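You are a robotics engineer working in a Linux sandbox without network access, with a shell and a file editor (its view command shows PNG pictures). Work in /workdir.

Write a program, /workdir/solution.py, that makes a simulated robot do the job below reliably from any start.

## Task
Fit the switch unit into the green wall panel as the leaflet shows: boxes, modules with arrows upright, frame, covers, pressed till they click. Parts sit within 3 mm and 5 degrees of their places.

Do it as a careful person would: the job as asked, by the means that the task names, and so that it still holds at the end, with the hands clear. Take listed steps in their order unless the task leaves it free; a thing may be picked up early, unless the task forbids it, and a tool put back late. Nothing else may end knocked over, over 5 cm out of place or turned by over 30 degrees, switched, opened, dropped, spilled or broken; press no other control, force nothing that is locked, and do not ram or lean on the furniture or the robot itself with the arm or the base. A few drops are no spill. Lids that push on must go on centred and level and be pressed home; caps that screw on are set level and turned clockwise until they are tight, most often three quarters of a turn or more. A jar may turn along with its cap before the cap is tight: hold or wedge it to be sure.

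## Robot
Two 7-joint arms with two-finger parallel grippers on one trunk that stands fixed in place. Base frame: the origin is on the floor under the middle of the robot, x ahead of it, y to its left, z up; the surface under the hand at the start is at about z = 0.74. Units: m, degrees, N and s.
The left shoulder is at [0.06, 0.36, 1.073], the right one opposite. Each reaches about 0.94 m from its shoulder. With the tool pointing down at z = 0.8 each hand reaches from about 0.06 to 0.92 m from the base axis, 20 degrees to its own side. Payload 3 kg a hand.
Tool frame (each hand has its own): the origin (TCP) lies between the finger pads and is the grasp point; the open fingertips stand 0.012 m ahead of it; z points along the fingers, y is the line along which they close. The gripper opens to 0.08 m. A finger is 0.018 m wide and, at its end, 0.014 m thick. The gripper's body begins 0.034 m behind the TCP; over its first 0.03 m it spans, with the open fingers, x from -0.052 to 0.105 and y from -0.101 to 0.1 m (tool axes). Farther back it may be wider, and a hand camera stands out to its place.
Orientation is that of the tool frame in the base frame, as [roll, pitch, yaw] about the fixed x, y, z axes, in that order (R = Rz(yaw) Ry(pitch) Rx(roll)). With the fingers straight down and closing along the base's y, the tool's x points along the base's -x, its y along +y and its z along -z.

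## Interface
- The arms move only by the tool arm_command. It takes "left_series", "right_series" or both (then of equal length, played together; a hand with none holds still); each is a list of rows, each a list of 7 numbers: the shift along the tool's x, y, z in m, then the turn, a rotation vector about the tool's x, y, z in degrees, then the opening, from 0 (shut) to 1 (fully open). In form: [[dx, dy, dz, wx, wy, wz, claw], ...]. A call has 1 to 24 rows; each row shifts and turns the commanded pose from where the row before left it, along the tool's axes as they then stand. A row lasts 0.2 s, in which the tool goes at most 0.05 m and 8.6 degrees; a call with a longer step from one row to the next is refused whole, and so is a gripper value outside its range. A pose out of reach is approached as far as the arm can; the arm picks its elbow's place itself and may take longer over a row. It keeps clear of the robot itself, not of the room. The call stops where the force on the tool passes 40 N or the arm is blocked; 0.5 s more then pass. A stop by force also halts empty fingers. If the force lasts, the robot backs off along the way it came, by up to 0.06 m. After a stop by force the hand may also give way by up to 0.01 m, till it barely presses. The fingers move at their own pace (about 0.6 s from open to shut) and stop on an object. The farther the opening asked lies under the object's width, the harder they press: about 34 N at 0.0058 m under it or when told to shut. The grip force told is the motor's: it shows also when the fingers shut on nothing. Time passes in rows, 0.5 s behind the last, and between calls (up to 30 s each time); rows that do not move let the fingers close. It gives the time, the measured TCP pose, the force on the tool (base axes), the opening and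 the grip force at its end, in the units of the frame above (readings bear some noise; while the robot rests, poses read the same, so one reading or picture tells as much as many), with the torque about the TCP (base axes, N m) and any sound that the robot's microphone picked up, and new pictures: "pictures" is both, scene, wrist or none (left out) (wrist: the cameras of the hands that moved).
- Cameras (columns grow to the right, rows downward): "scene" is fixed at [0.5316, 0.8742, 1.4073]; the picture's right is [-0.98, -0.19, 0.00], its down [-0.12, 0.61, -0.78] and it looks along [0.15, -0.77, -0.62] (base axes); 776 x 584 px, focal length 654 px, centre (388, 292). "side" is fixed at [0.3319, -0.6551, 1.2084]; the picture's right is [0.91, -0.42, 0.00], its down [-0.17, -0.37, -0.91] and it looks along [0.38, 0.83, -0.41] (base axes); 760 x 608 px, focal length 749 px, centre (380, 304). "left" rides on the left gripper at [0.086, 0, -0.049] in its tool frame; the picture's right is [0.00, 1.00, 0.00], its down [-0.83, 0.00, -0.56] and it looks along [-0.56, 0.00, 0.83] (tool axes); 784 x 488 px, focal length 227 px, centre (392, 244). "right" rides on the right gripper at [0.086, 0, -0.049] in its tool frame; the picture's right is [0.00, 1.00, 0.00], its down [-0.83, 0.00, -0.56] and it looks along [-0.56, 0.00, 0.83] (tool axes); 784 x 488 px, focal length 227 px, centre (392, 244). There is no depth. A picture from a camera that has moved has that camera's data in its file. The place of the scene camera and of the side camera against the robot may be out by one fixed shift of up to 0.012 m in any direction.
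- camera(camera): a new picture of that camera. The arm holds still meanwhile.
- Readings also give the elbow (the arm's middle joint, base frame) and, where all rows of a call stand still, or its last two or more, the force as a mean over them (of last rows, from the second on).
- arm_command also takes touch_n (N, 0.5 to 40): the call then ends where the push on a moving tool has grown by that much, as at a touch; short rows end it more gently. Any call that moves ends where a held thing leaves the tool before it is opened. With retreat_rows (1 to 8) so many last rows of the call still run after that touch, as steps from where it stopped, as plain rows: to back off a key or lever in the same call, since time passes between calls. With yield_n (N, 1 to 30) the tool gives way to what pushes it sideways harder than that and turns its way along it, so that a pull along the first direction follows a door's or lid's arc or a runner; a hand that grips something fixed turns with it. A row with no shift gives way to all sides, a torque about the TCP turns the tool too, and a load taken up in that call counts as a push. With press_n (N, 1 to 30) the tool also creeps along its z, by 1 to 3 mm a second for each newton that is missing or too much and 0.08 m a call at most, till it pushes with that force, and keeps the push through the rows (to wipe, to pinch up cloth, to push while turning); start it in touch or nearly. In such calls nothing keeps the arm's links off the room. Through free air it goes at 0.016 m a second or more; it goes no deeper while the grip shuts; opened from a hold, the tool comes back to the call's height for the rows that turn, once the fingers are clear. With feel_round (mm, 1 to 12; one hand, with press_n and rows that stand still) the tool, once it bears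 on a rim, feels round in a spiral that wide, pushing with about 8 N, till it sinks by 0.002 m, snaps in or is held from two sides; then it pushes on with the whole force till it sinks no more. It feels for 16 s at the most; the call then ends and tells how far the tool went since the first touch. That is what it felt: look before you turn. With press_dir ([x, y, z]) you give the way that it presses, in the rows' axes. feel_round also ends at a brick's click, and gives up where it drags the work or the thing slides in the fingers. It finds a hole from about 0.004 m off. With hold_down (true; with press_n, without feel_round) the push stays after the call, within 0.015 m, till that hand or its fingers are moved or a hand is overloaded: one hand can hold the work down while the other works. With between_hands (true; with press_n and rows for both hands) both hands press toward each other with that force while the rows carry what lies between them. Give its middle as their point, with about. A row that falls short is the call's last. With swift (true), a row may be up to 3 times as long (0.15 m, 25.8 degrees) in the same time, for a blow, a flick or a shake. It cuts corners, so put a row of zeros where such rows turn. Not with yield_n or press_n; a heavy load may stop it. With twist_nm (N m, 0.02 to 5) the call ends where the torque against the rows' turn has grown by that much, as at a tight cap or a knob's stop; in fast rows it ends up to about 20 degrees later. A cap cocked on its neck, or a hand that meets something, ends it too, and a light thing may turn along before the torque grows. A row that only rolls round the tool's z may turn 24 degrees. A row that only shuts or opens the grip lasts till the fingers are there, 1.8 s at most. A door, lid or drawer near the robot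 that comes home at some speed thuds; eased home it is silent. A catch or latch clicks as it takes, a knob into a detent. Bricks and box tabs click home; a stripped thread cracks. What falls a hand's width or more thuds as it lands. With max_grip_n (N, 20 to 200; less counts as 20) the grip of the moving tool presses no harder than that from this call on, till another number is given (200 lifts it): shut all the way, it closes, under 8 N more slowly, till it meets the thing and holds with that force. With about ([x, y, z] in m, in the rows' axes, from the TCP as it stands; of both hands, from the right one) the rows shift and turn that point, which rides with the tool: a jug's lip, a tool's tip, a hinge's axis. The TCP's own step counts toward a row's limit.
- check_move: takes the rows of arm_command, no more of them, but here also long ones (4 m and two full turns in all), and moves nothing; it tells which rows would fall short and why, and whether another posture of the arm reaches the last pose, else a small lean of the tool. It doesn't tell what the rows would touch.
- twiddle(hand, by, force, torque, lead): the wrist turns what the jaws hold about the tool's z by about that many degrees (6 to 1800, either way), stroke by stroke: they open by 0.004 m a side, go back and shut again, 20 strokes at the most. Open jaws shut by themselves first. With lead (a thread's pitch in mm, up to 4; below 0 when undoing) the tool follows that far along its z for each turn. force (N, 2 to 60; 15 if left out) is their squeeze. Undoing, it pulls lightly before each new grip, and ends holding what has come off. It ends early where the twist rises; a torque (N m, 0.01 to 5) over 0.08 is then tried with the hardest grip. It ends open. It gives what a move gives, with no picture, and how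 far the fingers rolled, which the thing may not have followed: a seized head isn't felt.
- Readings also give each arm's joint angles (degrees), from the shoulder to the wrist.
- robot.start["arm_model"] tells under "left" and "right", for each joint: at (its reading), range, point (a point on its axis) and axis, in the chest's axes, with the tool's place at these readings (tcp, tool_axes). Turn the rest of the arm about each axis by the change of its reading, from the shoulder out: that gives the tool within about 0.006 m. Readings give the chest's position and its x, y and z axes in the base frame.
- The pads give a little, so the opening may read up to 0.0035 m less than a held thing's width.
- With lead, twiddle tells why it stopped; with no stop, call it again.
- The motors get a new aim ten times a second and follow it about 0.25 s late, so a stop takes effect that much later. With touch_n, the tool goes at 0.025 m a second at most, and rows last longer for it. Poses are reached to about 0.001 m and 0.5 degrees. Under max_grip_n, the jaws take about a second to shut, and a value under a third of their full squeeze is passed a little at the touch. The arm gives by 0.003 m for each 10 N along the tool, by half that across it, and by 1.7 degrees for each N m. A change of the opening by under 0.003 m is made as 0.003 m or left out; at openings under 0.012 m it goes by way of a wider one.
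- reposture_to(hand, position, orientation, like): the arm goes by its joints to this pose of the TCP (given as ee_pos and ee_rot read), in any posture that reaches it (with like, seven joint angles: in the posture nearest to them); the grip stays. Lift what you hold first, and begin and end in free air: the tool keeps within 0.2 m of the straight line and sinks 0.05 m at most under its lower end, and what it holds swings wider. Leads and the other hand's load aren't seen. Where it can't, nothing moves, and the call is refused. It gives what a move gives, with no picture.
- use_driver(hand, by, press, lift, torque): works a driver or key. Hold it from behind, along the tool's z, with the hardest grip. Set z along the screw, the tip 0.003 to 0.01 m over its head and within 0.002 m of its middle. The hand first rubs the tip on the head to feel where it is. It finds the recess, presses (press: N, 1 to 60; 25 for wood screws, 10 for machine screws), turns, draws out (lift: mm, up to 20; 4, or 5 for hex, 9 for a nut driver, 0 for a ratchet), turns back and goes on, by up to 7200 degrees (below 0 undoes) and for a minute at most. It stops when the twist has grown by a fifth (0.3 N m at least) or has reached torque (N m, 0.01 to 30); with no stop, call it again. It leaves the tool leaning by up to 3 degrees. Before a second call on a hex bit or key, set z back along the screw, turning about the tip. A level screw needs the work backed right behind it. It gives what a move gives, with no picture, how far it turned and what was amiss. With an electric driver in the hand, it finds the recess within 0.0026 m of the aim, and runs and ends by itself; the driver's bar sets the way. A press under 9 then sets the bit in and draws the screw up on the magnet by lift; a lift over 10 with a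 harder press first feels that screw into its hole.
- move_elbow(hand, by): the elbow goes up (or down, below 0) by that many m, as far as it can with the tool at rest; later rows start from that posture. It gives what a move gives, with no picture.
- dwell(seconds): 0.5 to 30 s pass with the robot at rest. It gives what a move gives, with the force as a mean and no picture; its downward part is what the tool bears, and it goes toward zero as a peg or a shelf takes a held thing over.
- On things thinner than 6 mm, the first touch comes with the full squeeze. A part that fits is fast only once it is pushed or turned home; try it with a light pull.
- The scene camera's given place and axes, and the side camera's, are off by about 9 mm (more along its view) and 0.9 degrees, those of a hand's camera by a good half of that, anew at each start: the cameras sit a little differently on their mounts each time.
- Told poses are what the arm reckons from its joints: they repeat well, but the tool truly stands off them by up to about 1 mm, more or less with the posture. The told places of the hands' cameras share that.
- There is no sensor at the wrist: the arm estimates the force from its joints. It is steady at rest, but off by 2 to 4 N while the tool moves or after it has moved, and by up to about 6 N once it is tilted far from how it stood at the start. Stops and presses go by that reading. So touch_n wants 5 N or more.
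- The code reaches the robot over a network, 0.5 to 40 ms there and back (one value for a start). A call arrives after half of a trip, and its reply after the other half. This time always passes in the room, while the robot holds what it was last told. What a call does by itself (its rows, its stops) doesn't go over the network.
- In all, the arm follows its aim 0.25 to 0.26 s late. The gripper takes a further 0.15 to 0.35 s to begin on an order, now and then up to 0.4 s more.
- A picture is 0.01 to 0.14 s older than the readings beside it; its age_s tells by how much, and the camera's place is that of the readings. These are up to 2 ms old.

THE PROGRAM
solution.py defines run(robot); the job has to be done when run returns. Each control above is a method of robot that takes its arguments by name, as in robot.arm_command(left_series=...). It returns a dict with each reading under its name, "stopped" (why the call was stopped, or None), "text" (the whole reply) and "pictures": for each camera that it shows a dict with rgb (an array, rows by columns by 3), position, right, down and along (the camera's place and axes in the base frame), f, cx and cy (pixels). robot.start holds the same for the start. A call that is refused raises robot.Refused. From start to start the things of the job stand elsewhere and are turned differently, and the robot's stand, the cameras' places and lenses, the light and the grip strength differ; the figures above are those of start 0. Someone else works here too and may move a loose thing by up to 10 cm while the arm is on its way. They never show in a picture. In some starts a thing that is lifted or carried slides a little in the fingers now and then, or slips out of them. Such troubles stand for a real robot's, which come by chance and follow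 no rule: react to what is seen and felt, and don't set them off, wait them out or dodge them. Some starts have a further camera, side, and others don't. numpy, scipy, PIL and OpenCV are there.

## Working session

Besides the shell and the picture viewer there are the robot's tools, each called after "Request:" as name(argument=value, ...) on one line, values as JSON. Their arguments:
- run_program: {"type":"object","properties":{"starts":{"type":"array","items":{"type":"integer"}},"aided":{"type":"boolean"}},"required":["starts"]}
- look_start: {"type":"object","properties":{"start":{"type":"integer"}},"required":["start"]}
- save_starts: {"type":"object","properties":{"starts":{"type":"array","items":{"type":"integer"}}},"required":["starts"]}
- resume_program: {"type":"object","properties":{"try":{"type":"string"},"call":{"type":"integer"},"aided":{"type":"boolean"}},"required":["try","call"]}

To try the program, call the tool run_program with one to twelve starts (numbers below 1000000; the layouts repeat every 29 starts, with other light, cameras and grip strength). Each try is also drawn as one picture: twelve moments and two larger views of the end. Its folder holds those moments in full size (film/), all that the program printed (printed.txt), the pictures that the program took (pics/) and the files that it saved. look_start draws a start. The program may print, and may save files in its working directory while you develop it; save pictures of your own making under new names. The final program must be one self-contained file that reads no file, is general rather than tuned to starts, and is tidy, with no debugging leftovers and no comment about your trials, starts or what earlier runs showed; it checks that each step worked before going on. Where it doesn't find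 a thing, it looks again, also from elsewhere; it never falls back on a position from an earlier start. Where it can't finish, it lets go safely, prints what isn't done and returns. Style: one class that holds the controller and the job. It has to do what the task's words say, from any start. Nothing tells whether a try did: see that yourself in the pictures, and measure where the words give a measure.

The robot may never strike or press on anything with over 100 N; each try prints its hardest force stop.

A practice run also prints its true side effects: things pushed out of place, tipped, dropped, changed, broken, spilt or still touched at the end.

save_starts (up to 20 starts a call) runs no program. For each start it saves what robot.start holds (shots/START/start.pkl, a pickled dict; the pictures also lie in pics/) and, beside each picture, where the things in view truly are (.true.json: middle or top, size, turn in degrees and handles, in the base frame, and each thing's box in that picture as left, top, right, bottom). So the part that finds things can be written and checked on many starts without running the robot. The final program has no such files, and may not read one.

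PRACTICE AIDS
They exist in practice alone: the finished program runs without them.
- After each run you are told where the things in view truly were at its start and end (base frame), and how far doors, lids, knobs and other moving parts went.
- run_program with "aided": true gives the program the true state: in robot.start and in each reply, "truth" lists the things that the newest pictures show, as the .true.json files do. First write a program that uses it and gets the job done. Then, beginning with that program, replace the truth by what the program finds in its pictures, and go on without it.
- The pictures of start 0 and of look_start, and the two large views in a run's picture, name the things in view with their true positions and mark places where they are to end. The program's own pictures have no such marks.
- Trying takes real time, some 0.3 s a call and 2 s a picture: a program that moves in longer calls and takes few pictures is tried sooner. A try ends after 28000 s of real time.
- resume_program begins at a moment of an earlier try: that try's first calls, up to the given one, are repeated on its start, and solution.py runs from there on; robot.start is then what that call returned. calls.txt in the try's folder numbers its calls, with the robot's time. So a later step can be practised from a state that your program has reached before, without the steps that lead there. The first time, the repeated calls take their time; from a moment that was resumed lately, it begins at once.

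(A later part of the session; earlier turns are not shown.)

View /workdir/runs/056_start4049/film.png

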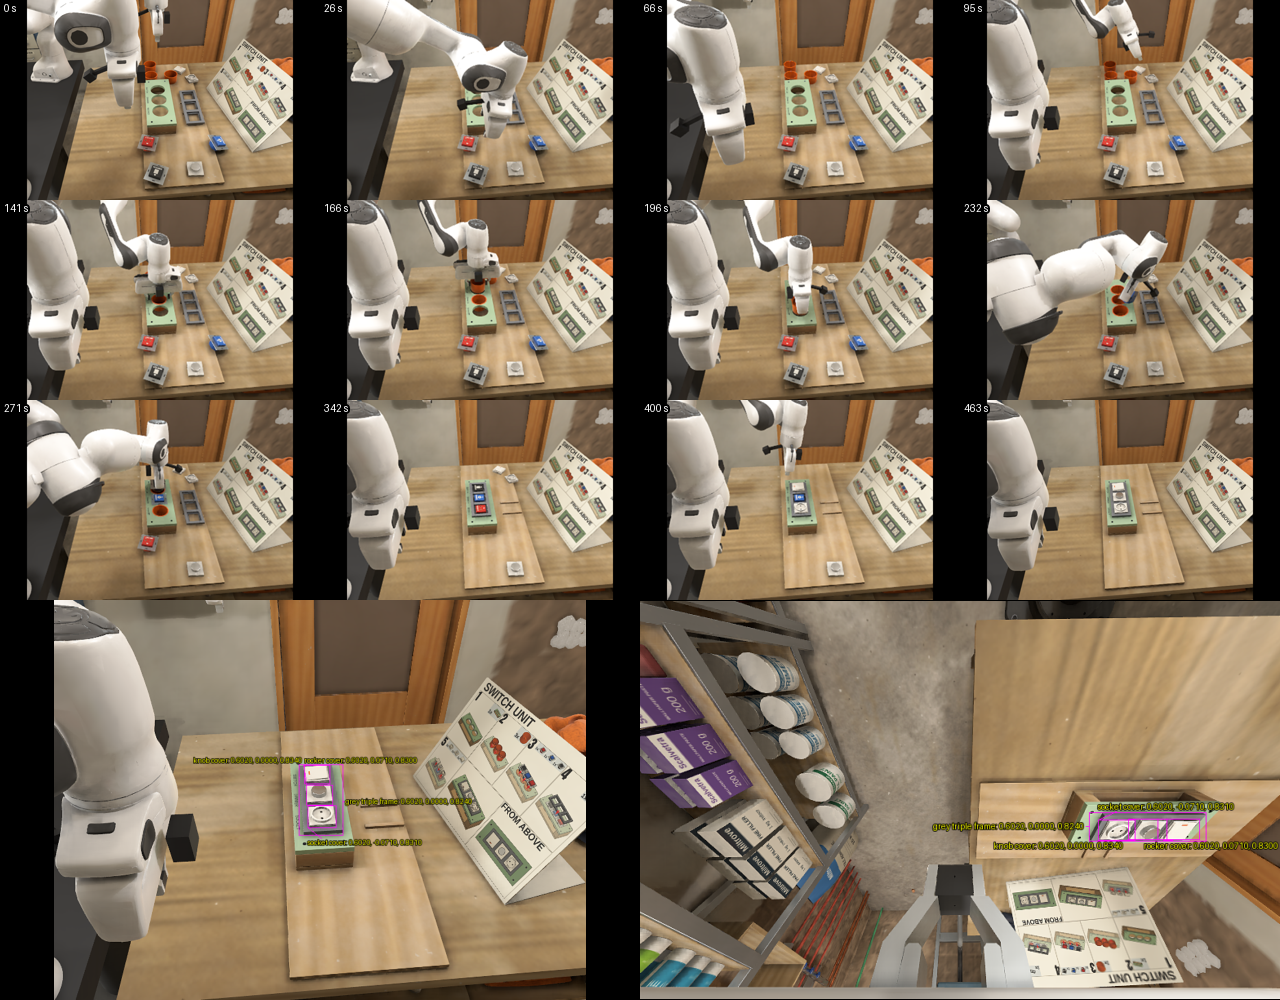

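```bash
cd /workdir && cp solution.py dev/final_v3.py && cp -r src src_bak6 && sed -n 700,1090p solution.py
```

```text
    def identify(self, view, kind, pose):
        """Tell from its face which part of its family this is; returns it with its arrow along x, or None."""
        def face(spin, xs, ys, z):
            return self.tones(view, apply(pose @ turn(z=spin), grid(xs, ys, [z])))

        def arrow(spin):
            """How well the white print, freed of glare, shows an arrow above and lettering below."""
            x, y = np.mgrid[-18:19, -18:19]
            ink = cv2.morphologyEx(face(spin, x[:, 0], y[0], 12)[2].reshape(x.shape), cv2.MORPH_TOPHAT, np.ones((15, 15)))
            lettering, blank = (ink[(abs(abs(y) - 11) < 5) & (abs(x - middle) < 3)].mean() for middle in (-13, 13.5))
            return lettering + ink[(abs(y) < 2) & (abs(x - 13.5) < 1)].mean() - 2 * blank

        def mark(spin):
            return np.sort(face(spin, range(-21, -12), range(-6, 7), 3)[0])[-25:].mean()

        def holes(spin):
            def darkest(spin):
                return np.sort(face(spin, range(-3, 4), range(7, 13), 0.5)[2])[:6].mean()
            return (darkest(spin + 90) + darkest(spin + 270) - darkest(spin) - darkest(spin + 180)) / 2

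        family = kind if kind.startswith("fallen") else SHAPES[kind].family
        quarters, choices = range(0, 360, 90), [(family, 0, 0.0)]
        if family == "module":
            spin = max(quarters, key=arrow)
            red, blue, _ = face(spin, range(-16, 17, 2), range(-16, 17, 2), 12)
            name = "socket" if np.quantile(red, 0.8) > 0.1 else "dimmer" if np.quantile(blue - red, 0.8) > 0.7 else "switch"
            choices = [(name + " module", spin, 0.0)] * bool(arrow(spin) > 0.15)
        elif family == "cover":
            spin, across = max(quarters, key=mark), max((0, 90), key=holes)
            choices = [("knob cover", 0, 0.0), ("socket cover", across, np.clip(holes(across) - 0.15, -0.1, 0.15))]
            if mark(spin) - np.median([mark(other) for other in quarters]) > 0.2:
                choices = [("rocker cover", spin, 0.0)]
        if family in self.upset:
            choices.append(("upturned " + family, 0, -0.05))
        parts = []
        for name, spin, bonus in choices:
            fitted = self.fit([view], SHAPES[name], pose @ turn(z=spin), (5, 5, 5, 8, 8, 8), (3, 2, 2, 1.5))
            parts.append((Record(name=name, pose=fitted, score=self.score(view, SHAPES[name], fitted)), bonus))
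        return max(parts, key=lambda item: item[0].score + item[1])[0] if parts else None

    def genuine(self, view, part):
        """Tell a part on the unit from a likeness: it hides the edges under it, and a cover is brighter than the frame."""
        edges = self.visible_edges(view, self.unit(), self.panel.pose, ())
        edges = edges[hidden(apply(self.panel.pose, edges[:, :3]), self.eye(view)[:3, 3], self.solids_of(part))]
        if len(edges) > 15 and self.match(view, Record(edges=edges, solids=[]), self.panel.pose) > 0.55:
            return False
        frame = self.frame()
        if not frame or clearance(part.pose[None, :3, 3], self.solids_of(frame)) > 30:
            return True
        y = apply(inv(frame.pose), part.pose[None, :3, 3])[0, 1].clip(-PITCH, PITCH)
        rim = self.tones(view, apply(part.pose, rectangle(25.5, 25.5, 0)[:, :3]))[2]
        border = self.tones(view, apply(frame.pose, rectangle(32, 32, 0, y=PITCH * round(y / PITCH))[:, :3]))[2]
        return np.median(rim) > np.median(border) + 0.15

    def detect(self, view, families):
        """The loose parts of these families that a picture shows."""
        found, eye = [], self.eye(view)[:3, 3]
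        behind = self.solids_of(self.leaflet) if self.leaflet else []
        for family in families:
            tipped = [kind for kind in TIPPED if family in self.upset and family in kind]
            points = self.blobs(view, family)
            around = apply(inv(self.panel.pose @ shift(-100)), points)[:, :2]
            points = points[~hidden(points, eye, behind) & (abs(around) < (440, 520)).all(1)]
            filled = [part.pose[:3, 3] for part in self.fitted if family in part.name]
            seats = [self.seats(name, y)[0][:3, 3] for name, y in self.todo[:1] if family in name]
            for point in [*points[:8], *(seat for seat in seats if self.project(view, seat[None])[1][0])]:
                score, pose, kind = *self.fit_blob(view, family, point), family
                for other in tipped * bool(score < 0.76):
                    score, pose, kind = best_of([(score, pose, kind), (*self.fit_blob(view, other, point), other)])
                part = self.identify(view, kind, pose) if score > 0.3 else None
                if part and part.score > 0.4 and -12 < part.pose[2, 3] + SHAPES[part.name].low - self.table < 130:
                    apart = all(norm(part.pose[:3, 3] - place) > 25 for place in filled)
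                    if apart and self.shows(view, part, 520, 68) and self.genuine(view, part):
                        found.append(part)
        return found

    def solids_of(self, part):
        return move_solids(part.pose, SHAPES[part.name].solids)

    def fixed_solids(self):
        """The panel with what is fitted to it, and the leaflet."""
        return [solid for part in [self.panel, self.leaflet, *self.fitted] if part for solid in self.solids_of(part)]

    def spot_panel(self, view, doubt=24):
        """The panel's pose from its green face, with its lettering toward -x; None if it is not in view.

        doubt: how far its height may seem to be off.
        """
        model, top = SHAPES["panel"], self.table + STAND
        points, green = self.plan_view(view, "panel", top)
        mask = cv2.morphologyEx((green > 0.5).astype(np.uint8), cv2.MORPH_OPEN, np.ones((2, 2)))
        count, labels = cv2.connectedComponents(cv2.morphologyEx(mask, cv2.MORPH_CLOSE, np.ones((5, 5))))
        best, others = (0.45, None), [solid for part in self.fitted for solid in self.solids_of(part)]
        for label in range(1, count):
            if np.sum(labels == label) < 600:
                continue
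            middle, size, yaw = cv2.minAreaRect(points[labels == label][:, :2].astype(np.float32))
            yaw = wrap(2 * (yaw + 90 * (size[0] > size[1]))) / 2
            sight = self.eye(view)[:3, 3] - (*middle, top)
            guesses = [shift(*(*middle, top) + sight * z / sight[2]) @ turn(z=yaw + spin)
                       for z, spin in product(range(-doubt, doubt + 1, 6), (-3, 0, 3))]
            pose = self.search(view, model, guesses, grid(range(-6, 7, 3), range(-48, 49, 4), [0]), others)
            pose = self.fit([view], model, pose, (10, 10, 0.3 + 0.4 * doubt, 2, 2, 5), others=others)
            best = best_of([best, (self.match(view, model, pose, others), pose)])
        if best[1] is None:
            return None
        strips = [apply(best[1], grid([x - 3, x, x + 3], range(-95, 96, 2), [0])) for x in (-48, 48)]
        ink = [np.mean(self.tones(view, strip)[2] < np.median(self.tones(view, strip)[2]) - 0.2) for strip in strips]
        return best[1] @ turn(z=180 * (ink[1] > ink[0] + 0.2))

    def gaze(self, hand, target, yaw, lean, distance):
        """Take a picture of a point from a stance, nearer to the shoulder if need be; None if there is no such pose."""
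        pose = stance(yaw, lean)
        pose[:3, 3] = target - apply(pose @ CAMERA, np.array([[0, 0, distance]]))[0]
        inward = (self.shoulder(hand) - pose[:3, 3]) * (1, 1, 0)
        for way in range(0, 130, 20):
            nearer = shift(*way * inward / norm(inward)) @ pose
            if self.slack(hand, nearer) > 5 and self.free(hand, [nearer], 15):
                self.use(hand)
                with suppress(Trouble):
                    self.travel(hand, nearer, look=True)
                    return self.view
        return None

    def find_panel(self, hand):
        """Find the panel from where the hand is, else from above the table."""
        pose = self.spot_panel(self.look(hand))
        for x, y in product((620, 480, 740), (0, 250, -250)):
            if pose is None and self.gaze(hand, np.array([x, y, self.table]), 0, 10, 380):
                pose = self.spot_panel(self.view)
        if pose is None:
            raise Trouble("the panel was not found")
        self.panel = Record(name="panel", pose=pose)

    def calibrate(self, hand):
        """Find how a hand's camera sits on its mount from several views of the panel."""
        side, model = SIDE[hand], SHAPES["panel"]
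        stances = [(0, -12, 330), (0, 22, 250), (40 * side, 12, 185), (-55 * side, 15, 185), (-120 * side, 10, 185)]
        for _ in range(3):
            self.find_panel(hand)
            middle, self.mount[hand] = self.panel.pose[:3, 3], CAMERA
            views = [view for how in stances if (view := self.gaze(hand, middle, *how))]
            seen = [(view, pose) for view in views if (pose := self.spot_panel(view)) is not None]
            if len(seen) < 4:
                continue
            self.mount[hand], pose = self.hand_eye(hand, seen)
            pose = self.fit(views, model, pose, (30, 30, 30, 0.02, 0.02, 30), (6, 5, 4, 3, 2, 2, 1.5, 1.5), calibrate=True)
            if sorted(self.match(view, model, pose) for view in views)[-4] > 0.7:
                self.panel.pose, self.table = level(pose), pose[2, 3] - STAND
                return views
        raise Trouble(f"the {hand} camera could not be calibrated")

    def hand_eye(self, hand, seen):
        """A first mount and panel pose: the shift of the camera that makes all sightings of the panel agree."""
        rows = np.vstack([np.c_[-self.eye(view)[:3, :3], np.eye(3)] for view, _ in seen])
        places = np.ravel([pose[:3, 3] for _, pose in seen])
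        solved = np.linalg.lstsq(np.r_[rows, 0.05 * np.eye(3, 6)], np.r_[places, 0, 0, 0], rcond=None)[0]
        return self.mount[hand] @ shift(*solved[:3]), shift(*solved[3:]) @ turn(z=heading(seen[-1][1]))

    def find_leaflet(self, views):
        """Find the leaflet behind the panel, so that the hands can keep off it."""
        model, others, upright = SHAPES["leaflet"], self.solids_of(self.panel), (20, 20, 0.5, 0.1, 0.1, 10)
        middle = shift(*self.panel.pose[:2, 3], self.table)
        for near in range(240, 440, 40):
            guesses = [shift(near + x, y) @ middle @ turn(z=yaw)
                       for x, y, yaw in product((0, 20), (-130, 0, 130), range(-20, 21, 5))]
            pose = self.search(views[0], model, guesses, grid([-7, 0, 7], range(-65, 66, 10), [0]), others)
            pose = self.fit(views[:1], model, pose, upright, (7, 5, 4), others)
            pose = self.fit(views, model, pose, upright, (7, 5, 4, 3, 2, 2), others)
            score = self.score(views[0], model, pose, others)
            if score > (self.leaflet.score if self.leaflet else 0.3):
                self.leaflet = Record(name="leaflet", pose=pose, score=score)

    def shows(self, view, part, distance=400, slant=58):
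        """Whether a picture should show a part well enough to judge it."""
        sight, model = self.eye(view)[:3, 3] - part.pose[:3, 3], SHAPES[part.name]
        rim = apply(part.pose, rectangle(*0.85 * np.array(model.half), model.high, step=17)[:, :3])
        near = norm(sight) < distance and angle(sight, part.pose[:3, 2]) < slant
        return near and self.seen(view, rim, self.fixed_solids()).mean() > 0.7

    def wanted(self):
        """How many parts of each name may still lie about."""
        names = Counter(name for name, _ in STEPS) - Counter(part.name for part in [*self.fitted, self.held] if part)
        return names + Counter(kind for kind in TIPPED if any(TIPPED[kind].family in name for name in names))

    def note(self, found):
        """Add findings to the list of loose parts: the best at each place, and no more of a kind than the kit has."""
        found, wanted, self.loose = sorted(found + self.loose, key=lambda part: -part.score), self.wanted(), []
        for part in found:
            middle = part.pose[None, :3, 3]
            rivals = [other for other in self.loose
                      if (abs(apply(inv(other.pose), middle)[0]) < np.r_[SHAPES[other.name].half, 20] + 8).all()]
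            if wanted[part.name] and not rivals:
                wanted[part.name] -= 1
                self.loose.append(part)

    def review(self, views, families=()):
        """Check the known parts against new pictures, and search those for these families and for parts that have gone."""
        def judge(part):
            showing, model = [view for view in views if self.shows(view, part)], SHAPES[part.name]
            pose = self.fit(showing, model, part.pose, (5, 5, 5, 5, 5, 5)) if showing else part.pose
            scores = [self.score(view, model, pose) for view in showing] or [0.8 * part.score]
            return pose, (max(scores) + np.mean(scores)) / 2

        families = set(families)
        for part in self.loose:
            if part.score and any(self.shows(view, part) for view in views) and judge(part)[1] < 0.35:
                part.score = 0.0
                families.add(SHAPES[part.name].family)
        found = [part for view in views for part in self.detect(view, sorted(families))]
        for part in found:
            part.pose, part.score = judge(part)
        self.note(found)

    def survey(self, hand, families, x=0.0, y=250.0):
        """Look at a stretch of the table beside the panel from both sides."""
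        places = apply(self.panel.pose, np.array([[x + 15, y * SIDE[hand], -55], [x + 140, y * SIDE[hand], -55]]))
        self.grip(hand, 80)
        views = [self.gaze(hand, places[0], 0, 15, 260), self.gaze(hand, places[1], 180, 24, 225)]
        self.review([view for view in views if view], families)

    def locate(self, name):
        """The loose parts of a name, else a tipped one that may be it, looked for in ever more places."""
        family = SHAPES[name].family
        tours = [(hand, x, y) for x, y in ((0, 250), (0, 0), (-130, 150), (0, 380), (30, 170), (-340, 170))
                 for hand in sorted(HANDS, key=self.parked.get)]
        for hand, x, y in [*tours, (None, 0, 0)]:
            known = [part for part in self.loose if part.name == name and part.score > 0.42]
            tipped = [part for part in self.loose if part.name in TIPPED and family in part.name and part.score > 0.5]
            if known or tipped:
                return known or tipped[:1]
            if hand:
                self.survey(hand, [family], x, y)
        raise Trouble(f"no {name} was found")

    # ------------------------------------------------------------ planning

    def obstacles(self, but=None):
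        loose = [solid for part in self.loose if part is not but for solid in self.solids_of(part)]
        return self.fixed_solids() + loose

    def free(self, hand, poses, margin):
        """Whether the hand, with what it holds, keeps a margin from everything at these poses."""
        points = [BODY, fingers(self.opening(hand))]
        if self.held:
            model = self.held.model
            xs, ys = (np.linspace(-half, half, int(half / 12) + 2) for half in model.half)
            points.append(apply(inv(self.held.grasp), grid(xs, ys, [model.low, 0])))
        points = apply(np.array(poses), np.vstack(points))
        return clearance(points, self.obstacles()) > margin and points[..., 2].min() > self.table + 20 + margin

    def travel(self, hand, goal, look=False):
        """Go to a pose: up as far as the way needs, across and down."""
        start = self.aim[hand]
        for height, back in sorted(product(range(0, 330, 20), (0, 40, 90)), key=lambda way: way[0] + 2 * way[1]):
            floor = min(start[2, 3], goal[2, 3]) + height
            ends = [shift(z=max(floor - pose[2, 3], 0)) @ pose for pose in (start, goal)]
            corners = [ends[0], *(shift(-back) @ end for end in ends if back), ends[1]]
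            poses = [pose for a, b in zip(corners, corners[1:]) for pose in [a, *self.path(hand, a, b, 12)]]
            if self.free(hand, poses, 9) and min(self.slack(hand, pose) for pose in poses[1:]) > -3:
                return self.move(hand, *corners, goal, look=look)
        raise Trouble(f"the {hand} hand has no free way")

    def park(self, hand):
        if not self.parked[hand]:
            self.travel(hand, shift(PARK[0], PARK[1] * SIDE[hand], PARK[2]) @ DOWN)
            self.parked[hand] = True

    def use(self, hand):
        """Make room for a hand to work."""
        self.park(OTHER[hand])
        self.hand, self.parked[hand] = hand, False

    def room(self, pose, opening, solids):
        """The gap around the fingers at a pose, or around the hand's body less its margin, whichever is smaller."""
        body = apply(pose, BODY)
        around_body = min(clearance(body, solids) - 5, body[:, 2].min() - self.table - 25)
        return min(clearance(apply(pose, fingers(opening)), solids), around_body)

    @staticmethod
    def grasps(model):
        """The ways to hold a part: a key, the lean, and the tool's pose in the part's frame."""
        for (spin, y), lean in product(model.holds, range(-30, 36, 5)):
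            grasp = shift(y=y) @ stance(spin, lean)
            yield (spin, y), lean, shift(z=model.tip - (grasp @ lowest_edge(lean))[2, 3]) @ grasp

    @staticmethod
    def tip_height(grasp):
        return apply(grasp, grid([-9, 9], [0], [FINGERTIP]))[:, 2].min()

    def drop(self, model, grasp):
        """How far over its seat a part is when the fingers that hold it can go no lower."""
        return max(0.0, model.landing - model.seat - self.tip_height(grasp))

    def laying(self, model, spot, grasp):
        """The tool's pose that lays a part on the table; a strong lean is eased to keep the hand's body off it."""
        pose = spot @ grasp
        lean = np.degrees(np.arcsin(pose[2, 0]))
        pose = pose @ turn(y=np.clip(lean, -12, 25) - lean)
        foot = apply(pose @ inv(grasp), rectangle(*model.half, min(model.low, model.tip), step=30)[:, :3])
        return shift(z=self.table - foot[:, 2].min()) @ pose

    def options(self, part, seats, aside, skew):
        """The ways within the arms' reach to pick a part up and bring it to one of the seats (or spots aside)."""
        raised = part.name == "frame" and "frame" not in self.upset and 26 < part.pose[2, 3] - self.table < 34
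        model = RAISED_FRAME if raised else SHAPES[part.name]
        for hand, (key, lean, grasp) in product(HANDS, self.grasps(model)):
            take = shift(z=0.2 * abs(skew)) @ grasp @ turn(x=skew)
            hover = shift(z=model.high - model.tip + 22) @ take
            pick = part.pose @ take
            slack = min(self.slack(hand, pose) for pose in (pick, part.pose @ hover, shift(z=70) @ pick))
            for number, seat in enumerate(seats if slack > 2 else []):
                place = self.laying(model, seat, grasp) if aside else seat @ shift(z=self.drop(model, grasp) + 2) @ grasp
                spare = min(slack, self.slack(hand, place), self.slack(hand, shift(z=40) @ place))
                cost = abs(lean) + 4 * abs(skew) + 0.3 * angle(-pick[:3, 2], UP) + 0.6 * max(0, 25 - spare)
                cost += 0.02 * abs(self.roll(hand, pick) - self.roll(hand, place)) + 2 * self.parked[hand]
                cost += 14 * self.tried[part.name, hand, key] + (30 if aside else 5 * max(0, abs(lean) - model.lean))
                if spare > 2 and angle(-place[:3, 2], UP) < 44:
                    yield Record(cost=cost, part=part, model=model, hand=hand, key=key, grasp=grasp, take=take,
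                                 hover=hover, seat=number, place=place, spot=seat if aside else None)

    def plans(self, part, seats, aside=False):
        """The options that leave the hand room, easiest first.

        Where room is short a part is taken a little askew, since the closing jaws turn it square.
        """
        solids, plans = self.obstacles(but=part), []
        for skew in (0, 7, -7):
            if plans and plans[0].cost < 4 * abs(skew):
                break
            for plan in sorted(self.options(part, seats, aside, skew), key=lambda option: option.cost):
                if plans and plan.cost > plans[0].cost:
                    break
                gap = self.approach(plan, solids)
                if gap > 0.5 and self.room(plan.place, plan.model.gapes[1], solids) > 0.5:
                    plan.cost += 2.5 * max(0, 9 - gap)
                    plans = sorted(plans + [plan], key=lambda option: option.cost)
        return plans

    def approach(self, plan, solids):
        """Choose how wide the fingers come down on a part; returns the gap that this leaves to other things."""
        poses = [plan.part.pose @ shift(z=z) @ plan.take for z in (0, 15, 30)]
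        rooms = {gape: min(self.room(pose, gape, solids) for pose in poses) for gape in plan.model.gapes}
        plan.gape = max(rooms, key=lambda gape: min(rooms[gape], 4))
        return rooms[plan.gape]

    def frame(self):
        return next((part for part in self.fitted if part.name == "frame"), None)

    def seats(self, name, y):
        """The poses in which a part is home at a place along the panel; the covers go by the frame."""
        base = self.frame().pose @ shift(z=-SHAPES["frame"].seat) if self.frame() else self.panel.pose
        return [base @ shift(0, y, SHAPES[name].seat) @ turn(z=spin) for spin in SHAPES[name].turns]

    def spots(self, name, but=None):
        """Poses on the free table in front of the panel where a part can be laid down."""
        model, solids = SHAPES[name], self.obstacles(but)
        for y, x in product(sorted(range(-220, 221, 55), key=abs), (-190, -240)):
            pose = shift(x, y, self.table - model.low - self.panel.pose[2, 3]) @ self.panel.pose
            if clearance(pose[None, :3, 3], solids) > max(model.half) + 45:
                yield from (pose @ turn(z=spin) for spin in range(0, 360, 45))

    def rests(self, part):
        """Poses on the table from which a part that lay on its side rocks upright; for an upturned one, where it lies."""
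        model = SHAPES[part.name]
        if part.name.startswith("upturned"):
            return [part.pose]
        poses = [spot @ turn(y=35) @ inv(model.own) for spot in islice(self.spots(model.family, part), 32)]
        return [shift(z=self.table - apply(pose, model.edges[:, :3])[:, 2].min()) @ pose for pose in poses]

    # ------------------------------------------------------------ measuring at the panel

    def unit(self):
        """The panel and what is fitted to it as one model, with the edges that show from above."""
        parts = [(inv(self.panel.pose) @ part.pose, SHAPES[part.name]) for part in [self.panel, *self.fitted]]
        solids = [solid for pose, model in parts for solid in move_solids(pose, model.solids)]
        edges = np.vstack([move_edges(pose, model.edges) for pose, model in parts])
        return Record(edges=edges[~hidden(edges[:, :3], 1e5 * UP, solids)], solids=solids)

    def track_panel(self, view, others=()):
        """Measure the panel anew, for it stands loose; the fitted parts go with it, the frame with some play."""
        unit, spread = self.unit(), (5, 5, 1, 0.2, 0.2, 3)
        match, pose = self.lock_on(view, unit, level(self.panel.pose), spread, others)
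        if match < 0.4 and (guess := self.spot_panel(view, 0)) is not None:
            match, pose = best_of([(match, pose), self.lock_on(view, unit, level(guess), spread, others)])
        if match < 0.35 or abs(pose[2, 3] - self.panel.pose[2, 3]) > 4:
            raise Trouble("the panel is not where it was")
        for part in self.fitted:
            part.pose = pose @ inv(self.panel.pose) @ part.pose
        self.panel.pose = pose
        if frame := self.frame():
```

```bash
cd /workdir && sed -n 1090,1480p solution.py
```

```text
        if frame := self.frame():
            others = [*others, *(solid for part in self.fitted if part is not frame for solid in self.solids_of(part))]
            frame.pose = self.fit([view], SHAPES["frame"], frame.pose, (0.5, 0.5, 0.01, 0.01, 0.01, 0.3), REACHES[0], others)

    def track_held(self, view):
        """Measure how the held part sits in the fingers: about as it was taken, unless it has clearly slid."""
        part, model = self.held, self.held.model
        if not self.holding():
            raise Trouble(f"the {part.name} has slipped out of the fingers")
        best = (0.0, None)
        for x, z, pitch in sorted(product((0, 5, -5), (0, 5, 10, -5), (0, 10, -10)), key=norm):
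            guess = view.tool @ shift(x, 0, z) @ turn(y=pitch) @ inv(part.grasp)
            best = best_of([best, self.lock_on(view, model, guess, (3, 3, 3, 1, 1, 1))])
            if best[0] > 0.68:
                break
        if best[0] < 0.4:
            raise Trouble(f"the {part.name} sits oddly in the fingers")
        match, pose = self.lock_on(view, model, view.tool @ inv(part.taken), (3, 3, 3, 0.6, 0.6, 0.6))
        part.pose = pose if match > best[0] - 0.05 else best[1]
        part.grasp = inv(part.pose) @ view.tool

    def holding(self):
        return bool(self.held) and abs(self.opening(self.hand) + 1 - self.held.model.width) < 4

    def in_seat(self, view, name, y):
        """The part as a picture shows it in its seat, perhaps still proud; None if it is not there or lies askew."""
        model = SHAPES[name]
        self.track_panel(view, move_solids(self.seats(name, y)[0], model.solids))
        others = self.fixed_solids()
        seat, best = self.seats(name, y)[0], (0.45, None)
        for z in (0, 1.5, 4, 8, 14):
            pose = self.fit([view], model, seat @ shift(z=z), (2, 2, 2, 2, 2, 2), others=others)
            best = best_of([best, (self.match(view, model, pose, others) - 0.005 * z, pose)])
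        part = Record(name=name, pose=best[1], score=best[0])
        if part.pose is None or self.fill(view, model, part.pose[None], others)[0][0] < 0.65 or not self.genuine(view, part):
            return None
        part.offset = untwist(inv(seat) @ part.pose)
        square = norm(part.offset[3:5]) < 7 and abs(part.offset[5]) < 4
        if square and norm(part.offset[:2]) < 3 and part.offset[2] < model.proud:
            return part
        self.note([part])
        return None

    # ------------------------------------------------------------ handling parts

    def choose(self, name, y, detour):
        """The easiest plan for one of the loose parts of a name; with a detour it may lead to a free spot first."""
        parts = self.locate(name)
        name, seats = parts[0].name, self.rests(parts[0]) if parts[0].name in TIPPED else self.seats(name, y)
        plans = [plan for part in parts for plan in self.plans(part, seats)]
        if detour and all(plan.cost > 50 for plan in plans):
            spots = list(islice((spot for spot in self.spots(name) if self.plans(Record(name=name, pose=spot), seats)), 24))
            plans += [plan for part in parts for plan in self.plans(part, spots, aside=True)]
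        if not plans:
            parts[0].score = 0.0
            self.postpone()
            raise Trouble(f"there is no way to take the {name}")
        return min(plans, key=lambda plan: plan.cost)

    def postpone(self):
        """Let the next part wait for the others in its step of the leaflet, which may be what hems it in."""
        families = [SHAPES[name].family for name, _ in self.todo]
        self.todo.insert(families.count(families[0]) - 1, self.todo.pop(0))

    def confirm(self, part):
        """Measure a part from close by; returns whether it lies about as it was known."""
        view, model, known = self.view, SHAPES[part.name], part.pose
        _, pose = best_of(self.lock_on(view, model, shift(z=z) @ known, (8, 8, 4, 5, 5, 8)) for z in (0, -4, 4))
        seen = self.identify(view, part.name, pose)
        if seen and seen.score > 0.5:
            part.name, part.pose, part.score = seen.name, seen.pose, seen.score + 0.2
            turned = min(model.turns, key=lambda spin: norm(untwist(inv(known) @ seen.pose @ turn(z=spin))[3:]))
            change = untwist(inv(known) @ seen.pose @ turn(z=turned))
            if SHAPES[seen.name] is model and norm(change[:3]) < 12 and norm(change[3:]) < 10:
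                part.pose = seen.pose @ turn(z=turned)
                self.review([view])
                return True
            self.note([])
        else:
            part.score = 0.0
            self.review([view], [model.family])
        return False

    def fetch(self, name, y, detour):
        """Pick a part up; returns the plan that it was taken by."""
        for _ in range(5):
            plan = self.choose(name, y, detour)
            hand, part = plan.hand, plan.part
            way = part.name, hand, plan.key
            self.tried[way] += 1
            self.use(hand)
            self.grip(hand, plan.gape)
            self.travel(hand, part.pose @ plan.hover, look=True)
            if self.confirm(part) and self.approach(plan, self.obstacles(but=part)) > 0:
                break
            self.tried[way] -= bool(part.score)
        else:
            raise Trouble(f"the {name} was not where it seemed to be")
        self.grip(hand, plan.gape)
        self.move(hand, self.toward(hand, part.pose @ shift(z=-16) @ plan.hover), step=8)
        if self.feel(hand, part.pose @ plan.take) > 3.5:
            raise Trouble(f"the fingers met something beside the {name}")
        self.grip(hand, 0)
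        self.held = Record(name=part.name, model=plan.model, taken=plan.grasp, grasp=plan.grasp)
        self.loose = [other for other in self.loose if other is not part]
        if not self.holding():
            raise Trouble(f"the fingers missed the {name}")
        self.tried[way] -= 1
        self.rise(hand, 20)
        return plan

    def align(self, y, number, offset):
        """Bring the held part exactly to an offset from its seat, by pictures that show both."""
        hand, part = self.hand, self.held
        for _ in range(4):
            self.track_held(self.view)
            self.track_panel(self.view, self.solids_of(part))
            seat = self.seats(part.name, y)[number]
            miss, goal = untwist(inv(seat @ offset) @ part.pose), seat @ offset @ part.grasp
            body = apply(seat @ shift(z=self.drop(part.model, part.grasp)) @ part.grasp, BODY)
            if self.slack(hand, goal) < -2 or norm(miss[:2]) > 25 or clearance(body, self.obstacles()) < 2:
                raise Trouble(f"the {part.name} can't be brought to its seat as it is held")
            if norm(miss[:2]) < 1.8 and abs(miss[2]) < 3 and norm(miss[3:]) < 1.3:
                return self.settle(hand, goal)
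            self.move(hand, self.toward(hand, goal), step=4, look=True)
        raise Trouble(f"the {part.name} does not keep still in the fingers")

    def lower(self, y, number, nudge):
        """Lower the held part into its seat as far as the fingers allow; returns by how much it was held up."""
        hand, part, model = self.hand, self.held, self.held.model

        def miss(height):
            return self.feel(hand, self.seats(part.name, y)[number] @ shift(*nudge, height) @ part.grasp)

        self.align(y, number, shift(*nudge, model.stops[0]))
        for height in model.stops[1:]:
            if miss(height) > 2.5:
                return np.inf
            self.look(hand)
            self.align(y, number, shift(*nudge, height))
        drop = self.drop(model, part.grasp)
        return miss(drop + 0.7) if drop else miss(-1.0) - 1.0

    def insert(self, plan, y):
        """Carry the held part to its seat and put it in; if it meets a rim, lift it and try anew, a little to the side."""
        hand, part, model = self.hand, self.held, self.held.model
        self.travel(hand, self.seats(part.name, y)[plan.seat] @ shift(z=model.entry + 16) @ part.grasp, look=True)
        outward = np.array([0, 0.8 * np.sign(y) * (model.family == "module")])     # keeps a plate off its neighbour's
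        miss = self.lower(y, plan.seat, outward)
        for nudge in ((0, 0), (0.6, 0), (-0.6, 0), (0, 0.6), (0, -0.6), (0, 0)):
            if miss > 2.7 and self.clicks <= 0:
                above = self.seats(part.name, y)[plan.seat] @ shift(z=model.stops[0] + 2)
                self.move(hand, above @ part.grasp, step=8, look=True)
                miss = self.lower(y, plan.seat, outward + nudge)
        if miss > 5 and self.clicks <= 0:
            raise Trouble(f"the {part.name} does not go into its seat")

    def release(self, hand):
        """Let go and take a picture from above."""
        model, self.held = self.held.model, None
        self.grip(hand, model.gapes[1])
        self.rise(hand, 45, look=True)

    def put(self, pose):
        """Bring the tool down to about a pose, till the held part touches the table, and let go."""
        self.travel(self.hand, shift(z=45) @ pose)
        self.feel(self.hand, shift(z=-5) @ pose)
        self.release(self.hand)

    def lay_down(self, spot=None):
        """Lay the held part on a spot, or on the first one that is within reach."""
        hand, part = self.hand, self.held
        if spot is None:
            spots = [spot for spot in self.spots(part.name) if self.slack(hand, spot @ part.grasp) > 10]
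            if not spots:
                raise Trouble(f"there is no room to lay the {part.name} down")
            spot = min(spots[:8], key=lambda spot: abs(self.roll(hand, spot @ part.grasp) + 45))
        self.put(self.laying(part.model, spot, part.grasp))
        self.note([Record(name=part.name, pose=spot, score=0.6)])

    def turn_over(self):
        """Pass the upturned part to the other hand, which takes it by its face."""
        giver, taker, part = self.hand, OTHER[self.hand], self.held
        model, upright = part.model, SHAPES[part.model.family]
        yaws = {giver: -90, taker: -90 * (model.family == "frame")}

        def awkward(grasp):
            pose = part.pose @ model.own @ grasp
            return norm(untwist(inv(self.aim[taker]) @ pose)[3:]) - norm((pose - self.tool(giver))[:3, 3]) / 5

        self.travel(giver, meeting(giver, yaws[giver], 0, 200))
        try:
            self.swing(giver, yaws[giver], 88, 0)
            self.track_held(self.look(giver))
            self.grip(taker, upright.gapes[0])
            self.move(taker, meeting(taker, yaws[taker], 0, 280))
            self.swing(taker, yaws[taker], 88, 150)
            grasp = min((grasp for _, lean, grasp in self.grasps(upright) if not lean), key=awkward)
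            self.move(taker, part.pose @ model.own @ grasp @ shift(z=-45))
            self.feel(taker, part.pose @ model.own @ grasp)
            self.grip(taker, 0)
            if abs(self.opening(taker) + 1 - upright.width) > 4:
                self.grip(taker, upright.gapes[0])
                raise Trouble(f"the other hand missed the {part.name}")
            self.hand, self.held = taker, Record(name=model.family, model=upright, taken=grasp, grasp=grasp)
            self.grip(giver, model.gapes[0])
        finally:
            for hand in (OTHER[self.hand], self.hand):
                if angle(-self.aim[hand][:3, 2], UP) > 45:
                    self.move(hand, self.aim[hand] @ shift(z=-100))
                    self.swing(hand, yaws[hand], 0, 240)
                self.use(self.hand)

    def set_upright(self, plan):
        """Rock a fallen part back onto its foot, or turn an upturned one over; then see which part it is."""
        if plan.part.name.startswith("fallen"):
            self.put(plan.place)
        else:
            self.turn_over()
            self.lay_down()
        self.grip(self.hand, 80)
        self.gaze(self.hand, self.tool(self.hand)[:3, 3] - 60 * UP, 0, 15, 200)
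        self.review([self.view], [plan.model.family])

    def press(self, part, limit, y=0.0):
        """Press on a part with the fingertips: astride a box's or a frame's opening, else on its middle."""
        hand, model = self.hand, SHAPES[part.name]
        opening, top = {"box": (58, 0), "frame": (0, 0), "module": (0, 12)}.get(model.family, (0, model.high))
        yaw = 90 * round(wrap(heading(self.aim[hand]) - heading(part.pose)) / 90)
        ways = product((0, 90, -90, 180), range(-30, 36, 5))
        for spin, lean in sorted(ways, key=lambda way: abs(way[0]) / 12 + abs(way[1])):
            pose = stance(heading(part.pose) + yaw + spin, lean)
            pose[:3, 3] = apply(part.pose, np.array([[0, y, top]]))[0] - (pose @ lowest_edge(lean))[:3, 3]
            if self.slack(hand, pose) > 8 and self.room(shift(z=4) @ pose, opening, self.obstacles()) > 0:
                break
        else:
            raise Trouble(f"the {part.name} is out of reach")
        self.grip(hand, opening)
        self.move(hand, shift(z=25) @ pose, shift(z=6) @ pose, step=15)
        self.feel(hand, shift(z=-12 - max(part.offset[2], 0)) @ pose)
        self.push(hand, limit)
        self.rise(hand, 45, look=True)

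    def wedged(self, part):
        """Whether a part is the frame and lies on the modules so that the fingers find no room in its windows."""
        seats = self.seats("frame", 0)
        return part.name == "frame" and norm((part.pose - seats[0])[:3, 3]) < 45 and not self.plans(part, seats)

    def shove(self, frame):
        """Slide the frame toward its seat with the fingers' flanks, by the side that stands out most."""
        half, sides = SHAPES["frame"].half, []
        rim = apply(frame.pose, rectangle(*half, 0, step=10)[:, :3])
        for quarter in range(4):
            side = self.panel.pose @ turn(z=90 * quarter) @ shift(half[quarter % 2])
            x, y, _ = apply(inv(side), rim).T
            sides.append((x.max(), side @ shift(y=np.average(y, weights=x.clip(0.01)))))
        out, side = best_of(sides)
        for lean, hand, spin in product((0, 10, -10, 20, -20), (self.hand, OTHER[self.hand]), (0, 180)):
            goal = side @ shift(8.5, 0, 4) @ stance(spin, lean) @ shift(z=-FINGERTIP)
            start = shift(*(out + 10) * side[:3, 0]) @ goal
            if self.slack(hand, start) > 8 and min(self.room(pose, 30, self.fixed_solids()) for pose in (start, goal)) > 0:
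                break
        else:
            raise Trouble("the frame is out of reach")
        self.use(hand)
        self.grip(hand, 30)
        self.travel(hand, shift(z=45) @ start)
        if self.feel(hand, start) < 3.5:
            self.feel(hand, goal)
        self.loose.remove(frame)
        self.move(hand, shift(*3 * side[:3, 0]) @ self.aim[hand])
        self.rise(hand, 45, look=True)

    # ------------------------------------------------------------ the job

    def bring(self, name, y):
        """Put a part into its seat; a module is pressed home from the hold."""
        if self.wedged(part := self.locate(name)[0]):
            return self.shove(part)
        detour = True
        for _ in range(5):
            plan = self.fetch(name, y, detour)
            detour = plan.spot is None
            if not detour:
                self.lay_down(plan.spot)
            elif plan.part.name in TIPPED:
                self.set_upright(plan)
            else:
                break
        else:
            raise Trouble(f"the {name} could not be taken upright")
        self.clicks = 0
        self.insert(plan, y)
        if SHAPES[name].family == "module":
            self.push(self.hand, PRESS)
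            self.rise(self.hand, 0)
        self.release(self.hand)

    def finish(self, name, y):
        """Press the part in the newest picture till it clicks; the frame has no catch and only has to lie flat."""
        for attempt in range(4):
            part = self.in_seat(self.view, name, y)
            if part is None:
                raise Trouble(f"the {name} is not in its seat")
            flat = part.offset[2] < 1.2 and norm(part.offset[3:5]) < 1.0
            if (flat if name == "frame" else self.clicks > 0 and part.offset[2] < 2.5) or attempt == 3:
                break
            if name == "frame":
                self.press(part, 12, PITCH / 2 * np.sign(part.offset[3]))
            else:
                self.clicks = 0
                self.press(part, PRESS + attempt)
        if attempt == 3 and not (self.clicks > 0 and flat):
            if part.offset[2] > 2.5:
                raise Trouble(f"the {name} stands proud")
            print(f"Not confirmed: the {name} is in its seat, but it did not click or lie flat.")
        part.pose = self.seats(name, y)[0] @ shift(*part.offset[:2]) @ turn(z=part.offset[5])
        self.fitted.append(part)
        self.todo.remove((name, y))
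        self.note([])

    def recover(self):
        """Get the hand free after a trouble: lay down what it holds, or else let go, and rise."""
        hand = self.hand
        if self.holding():
            with suppress(Trouble):
                self.rise(hand, 30)
            with suppress(Trouble):
                return self.lay_down()
            self.feel(hand, shift(z=self.table - self.tool(hand)[2, 3]) @ self.tool(hand))
        lost, self.held = self.held, None
        self.grip(hand, min(80, max(self.opening(hand) + 8, self.claw[hand])))
        self.rise(hand, 50)
        self.grip(hand, 80)
        if lost and self.gaze(hand, np.r_[self.tool(hand)[:2, 3], self.table], 0, 10, 300):
            self.review([self.view], [lost.model.family])

    def fit_next(self):
        """Fit the next part; after a trouble, see what has become of it and go on from there."""
        for attempt in range(8):
            name, y = self.todo[0]
            try:
                if attempt:
                    self.recover()
                    self.gaze(self.hand, self.seats(name, y)[0][:3, 3], 0, 15, 190)
                    seated = self.in_seat(self.view, name, y)
                    known = sum(part.name == name and part.score > 0.42 for part in self.loose) + bool(seated)
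                    self.review([self.view], [SHAPES[name].family] * bool(known < self.wanted()[name]))
                if not (attempt and seated):
                    self.bring(name, y)
                return self.finish(name, y)
            except self.troubles as trouble:
                print(f"Trying again: {trouble}.")
                self.upset.add(SHAPES[name].family)
        raise Trouble(f"the {name} could not be fitted")

    def secure(self):
        """If something was heard to come loose, press on each cover till nothing under it clicks any more."""
        for _ in range(3):
            covers, self.popped = self.fitted[-3:] * self.popped, False
            for cover in covers:
                for _ in range(3):
                    self.clicks = 0
                    self.track_panel(self.view)
                    self.press(cover, PRESS)
                    if self.clicks <= 0:
                        break

    def work(self):
        """The whole job: calibrate, look around, fit the parts in their order, and clear the hands."""
        try:
            for hand in HANDS[::-1]:
                self.find_leaflet(self.calibrate(hand))
                self.survey(hand, ["box", "module", "cover", "frame"])
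            while self.todo:
                self.fit_next()
            self.secure()
        except self.troubles as trouble:
            left = ", ".join(name for name, _ in self.todo) or "the last check of the covers"
            print(f"Stopped: {trouble}. Not done: {left}.")
            with suppress(*self.troubles):
                self.recover()
        with suppress(*self.troubles):
            self.park(self.hand)


def run(robot):
    Fitter(robot).work()
```

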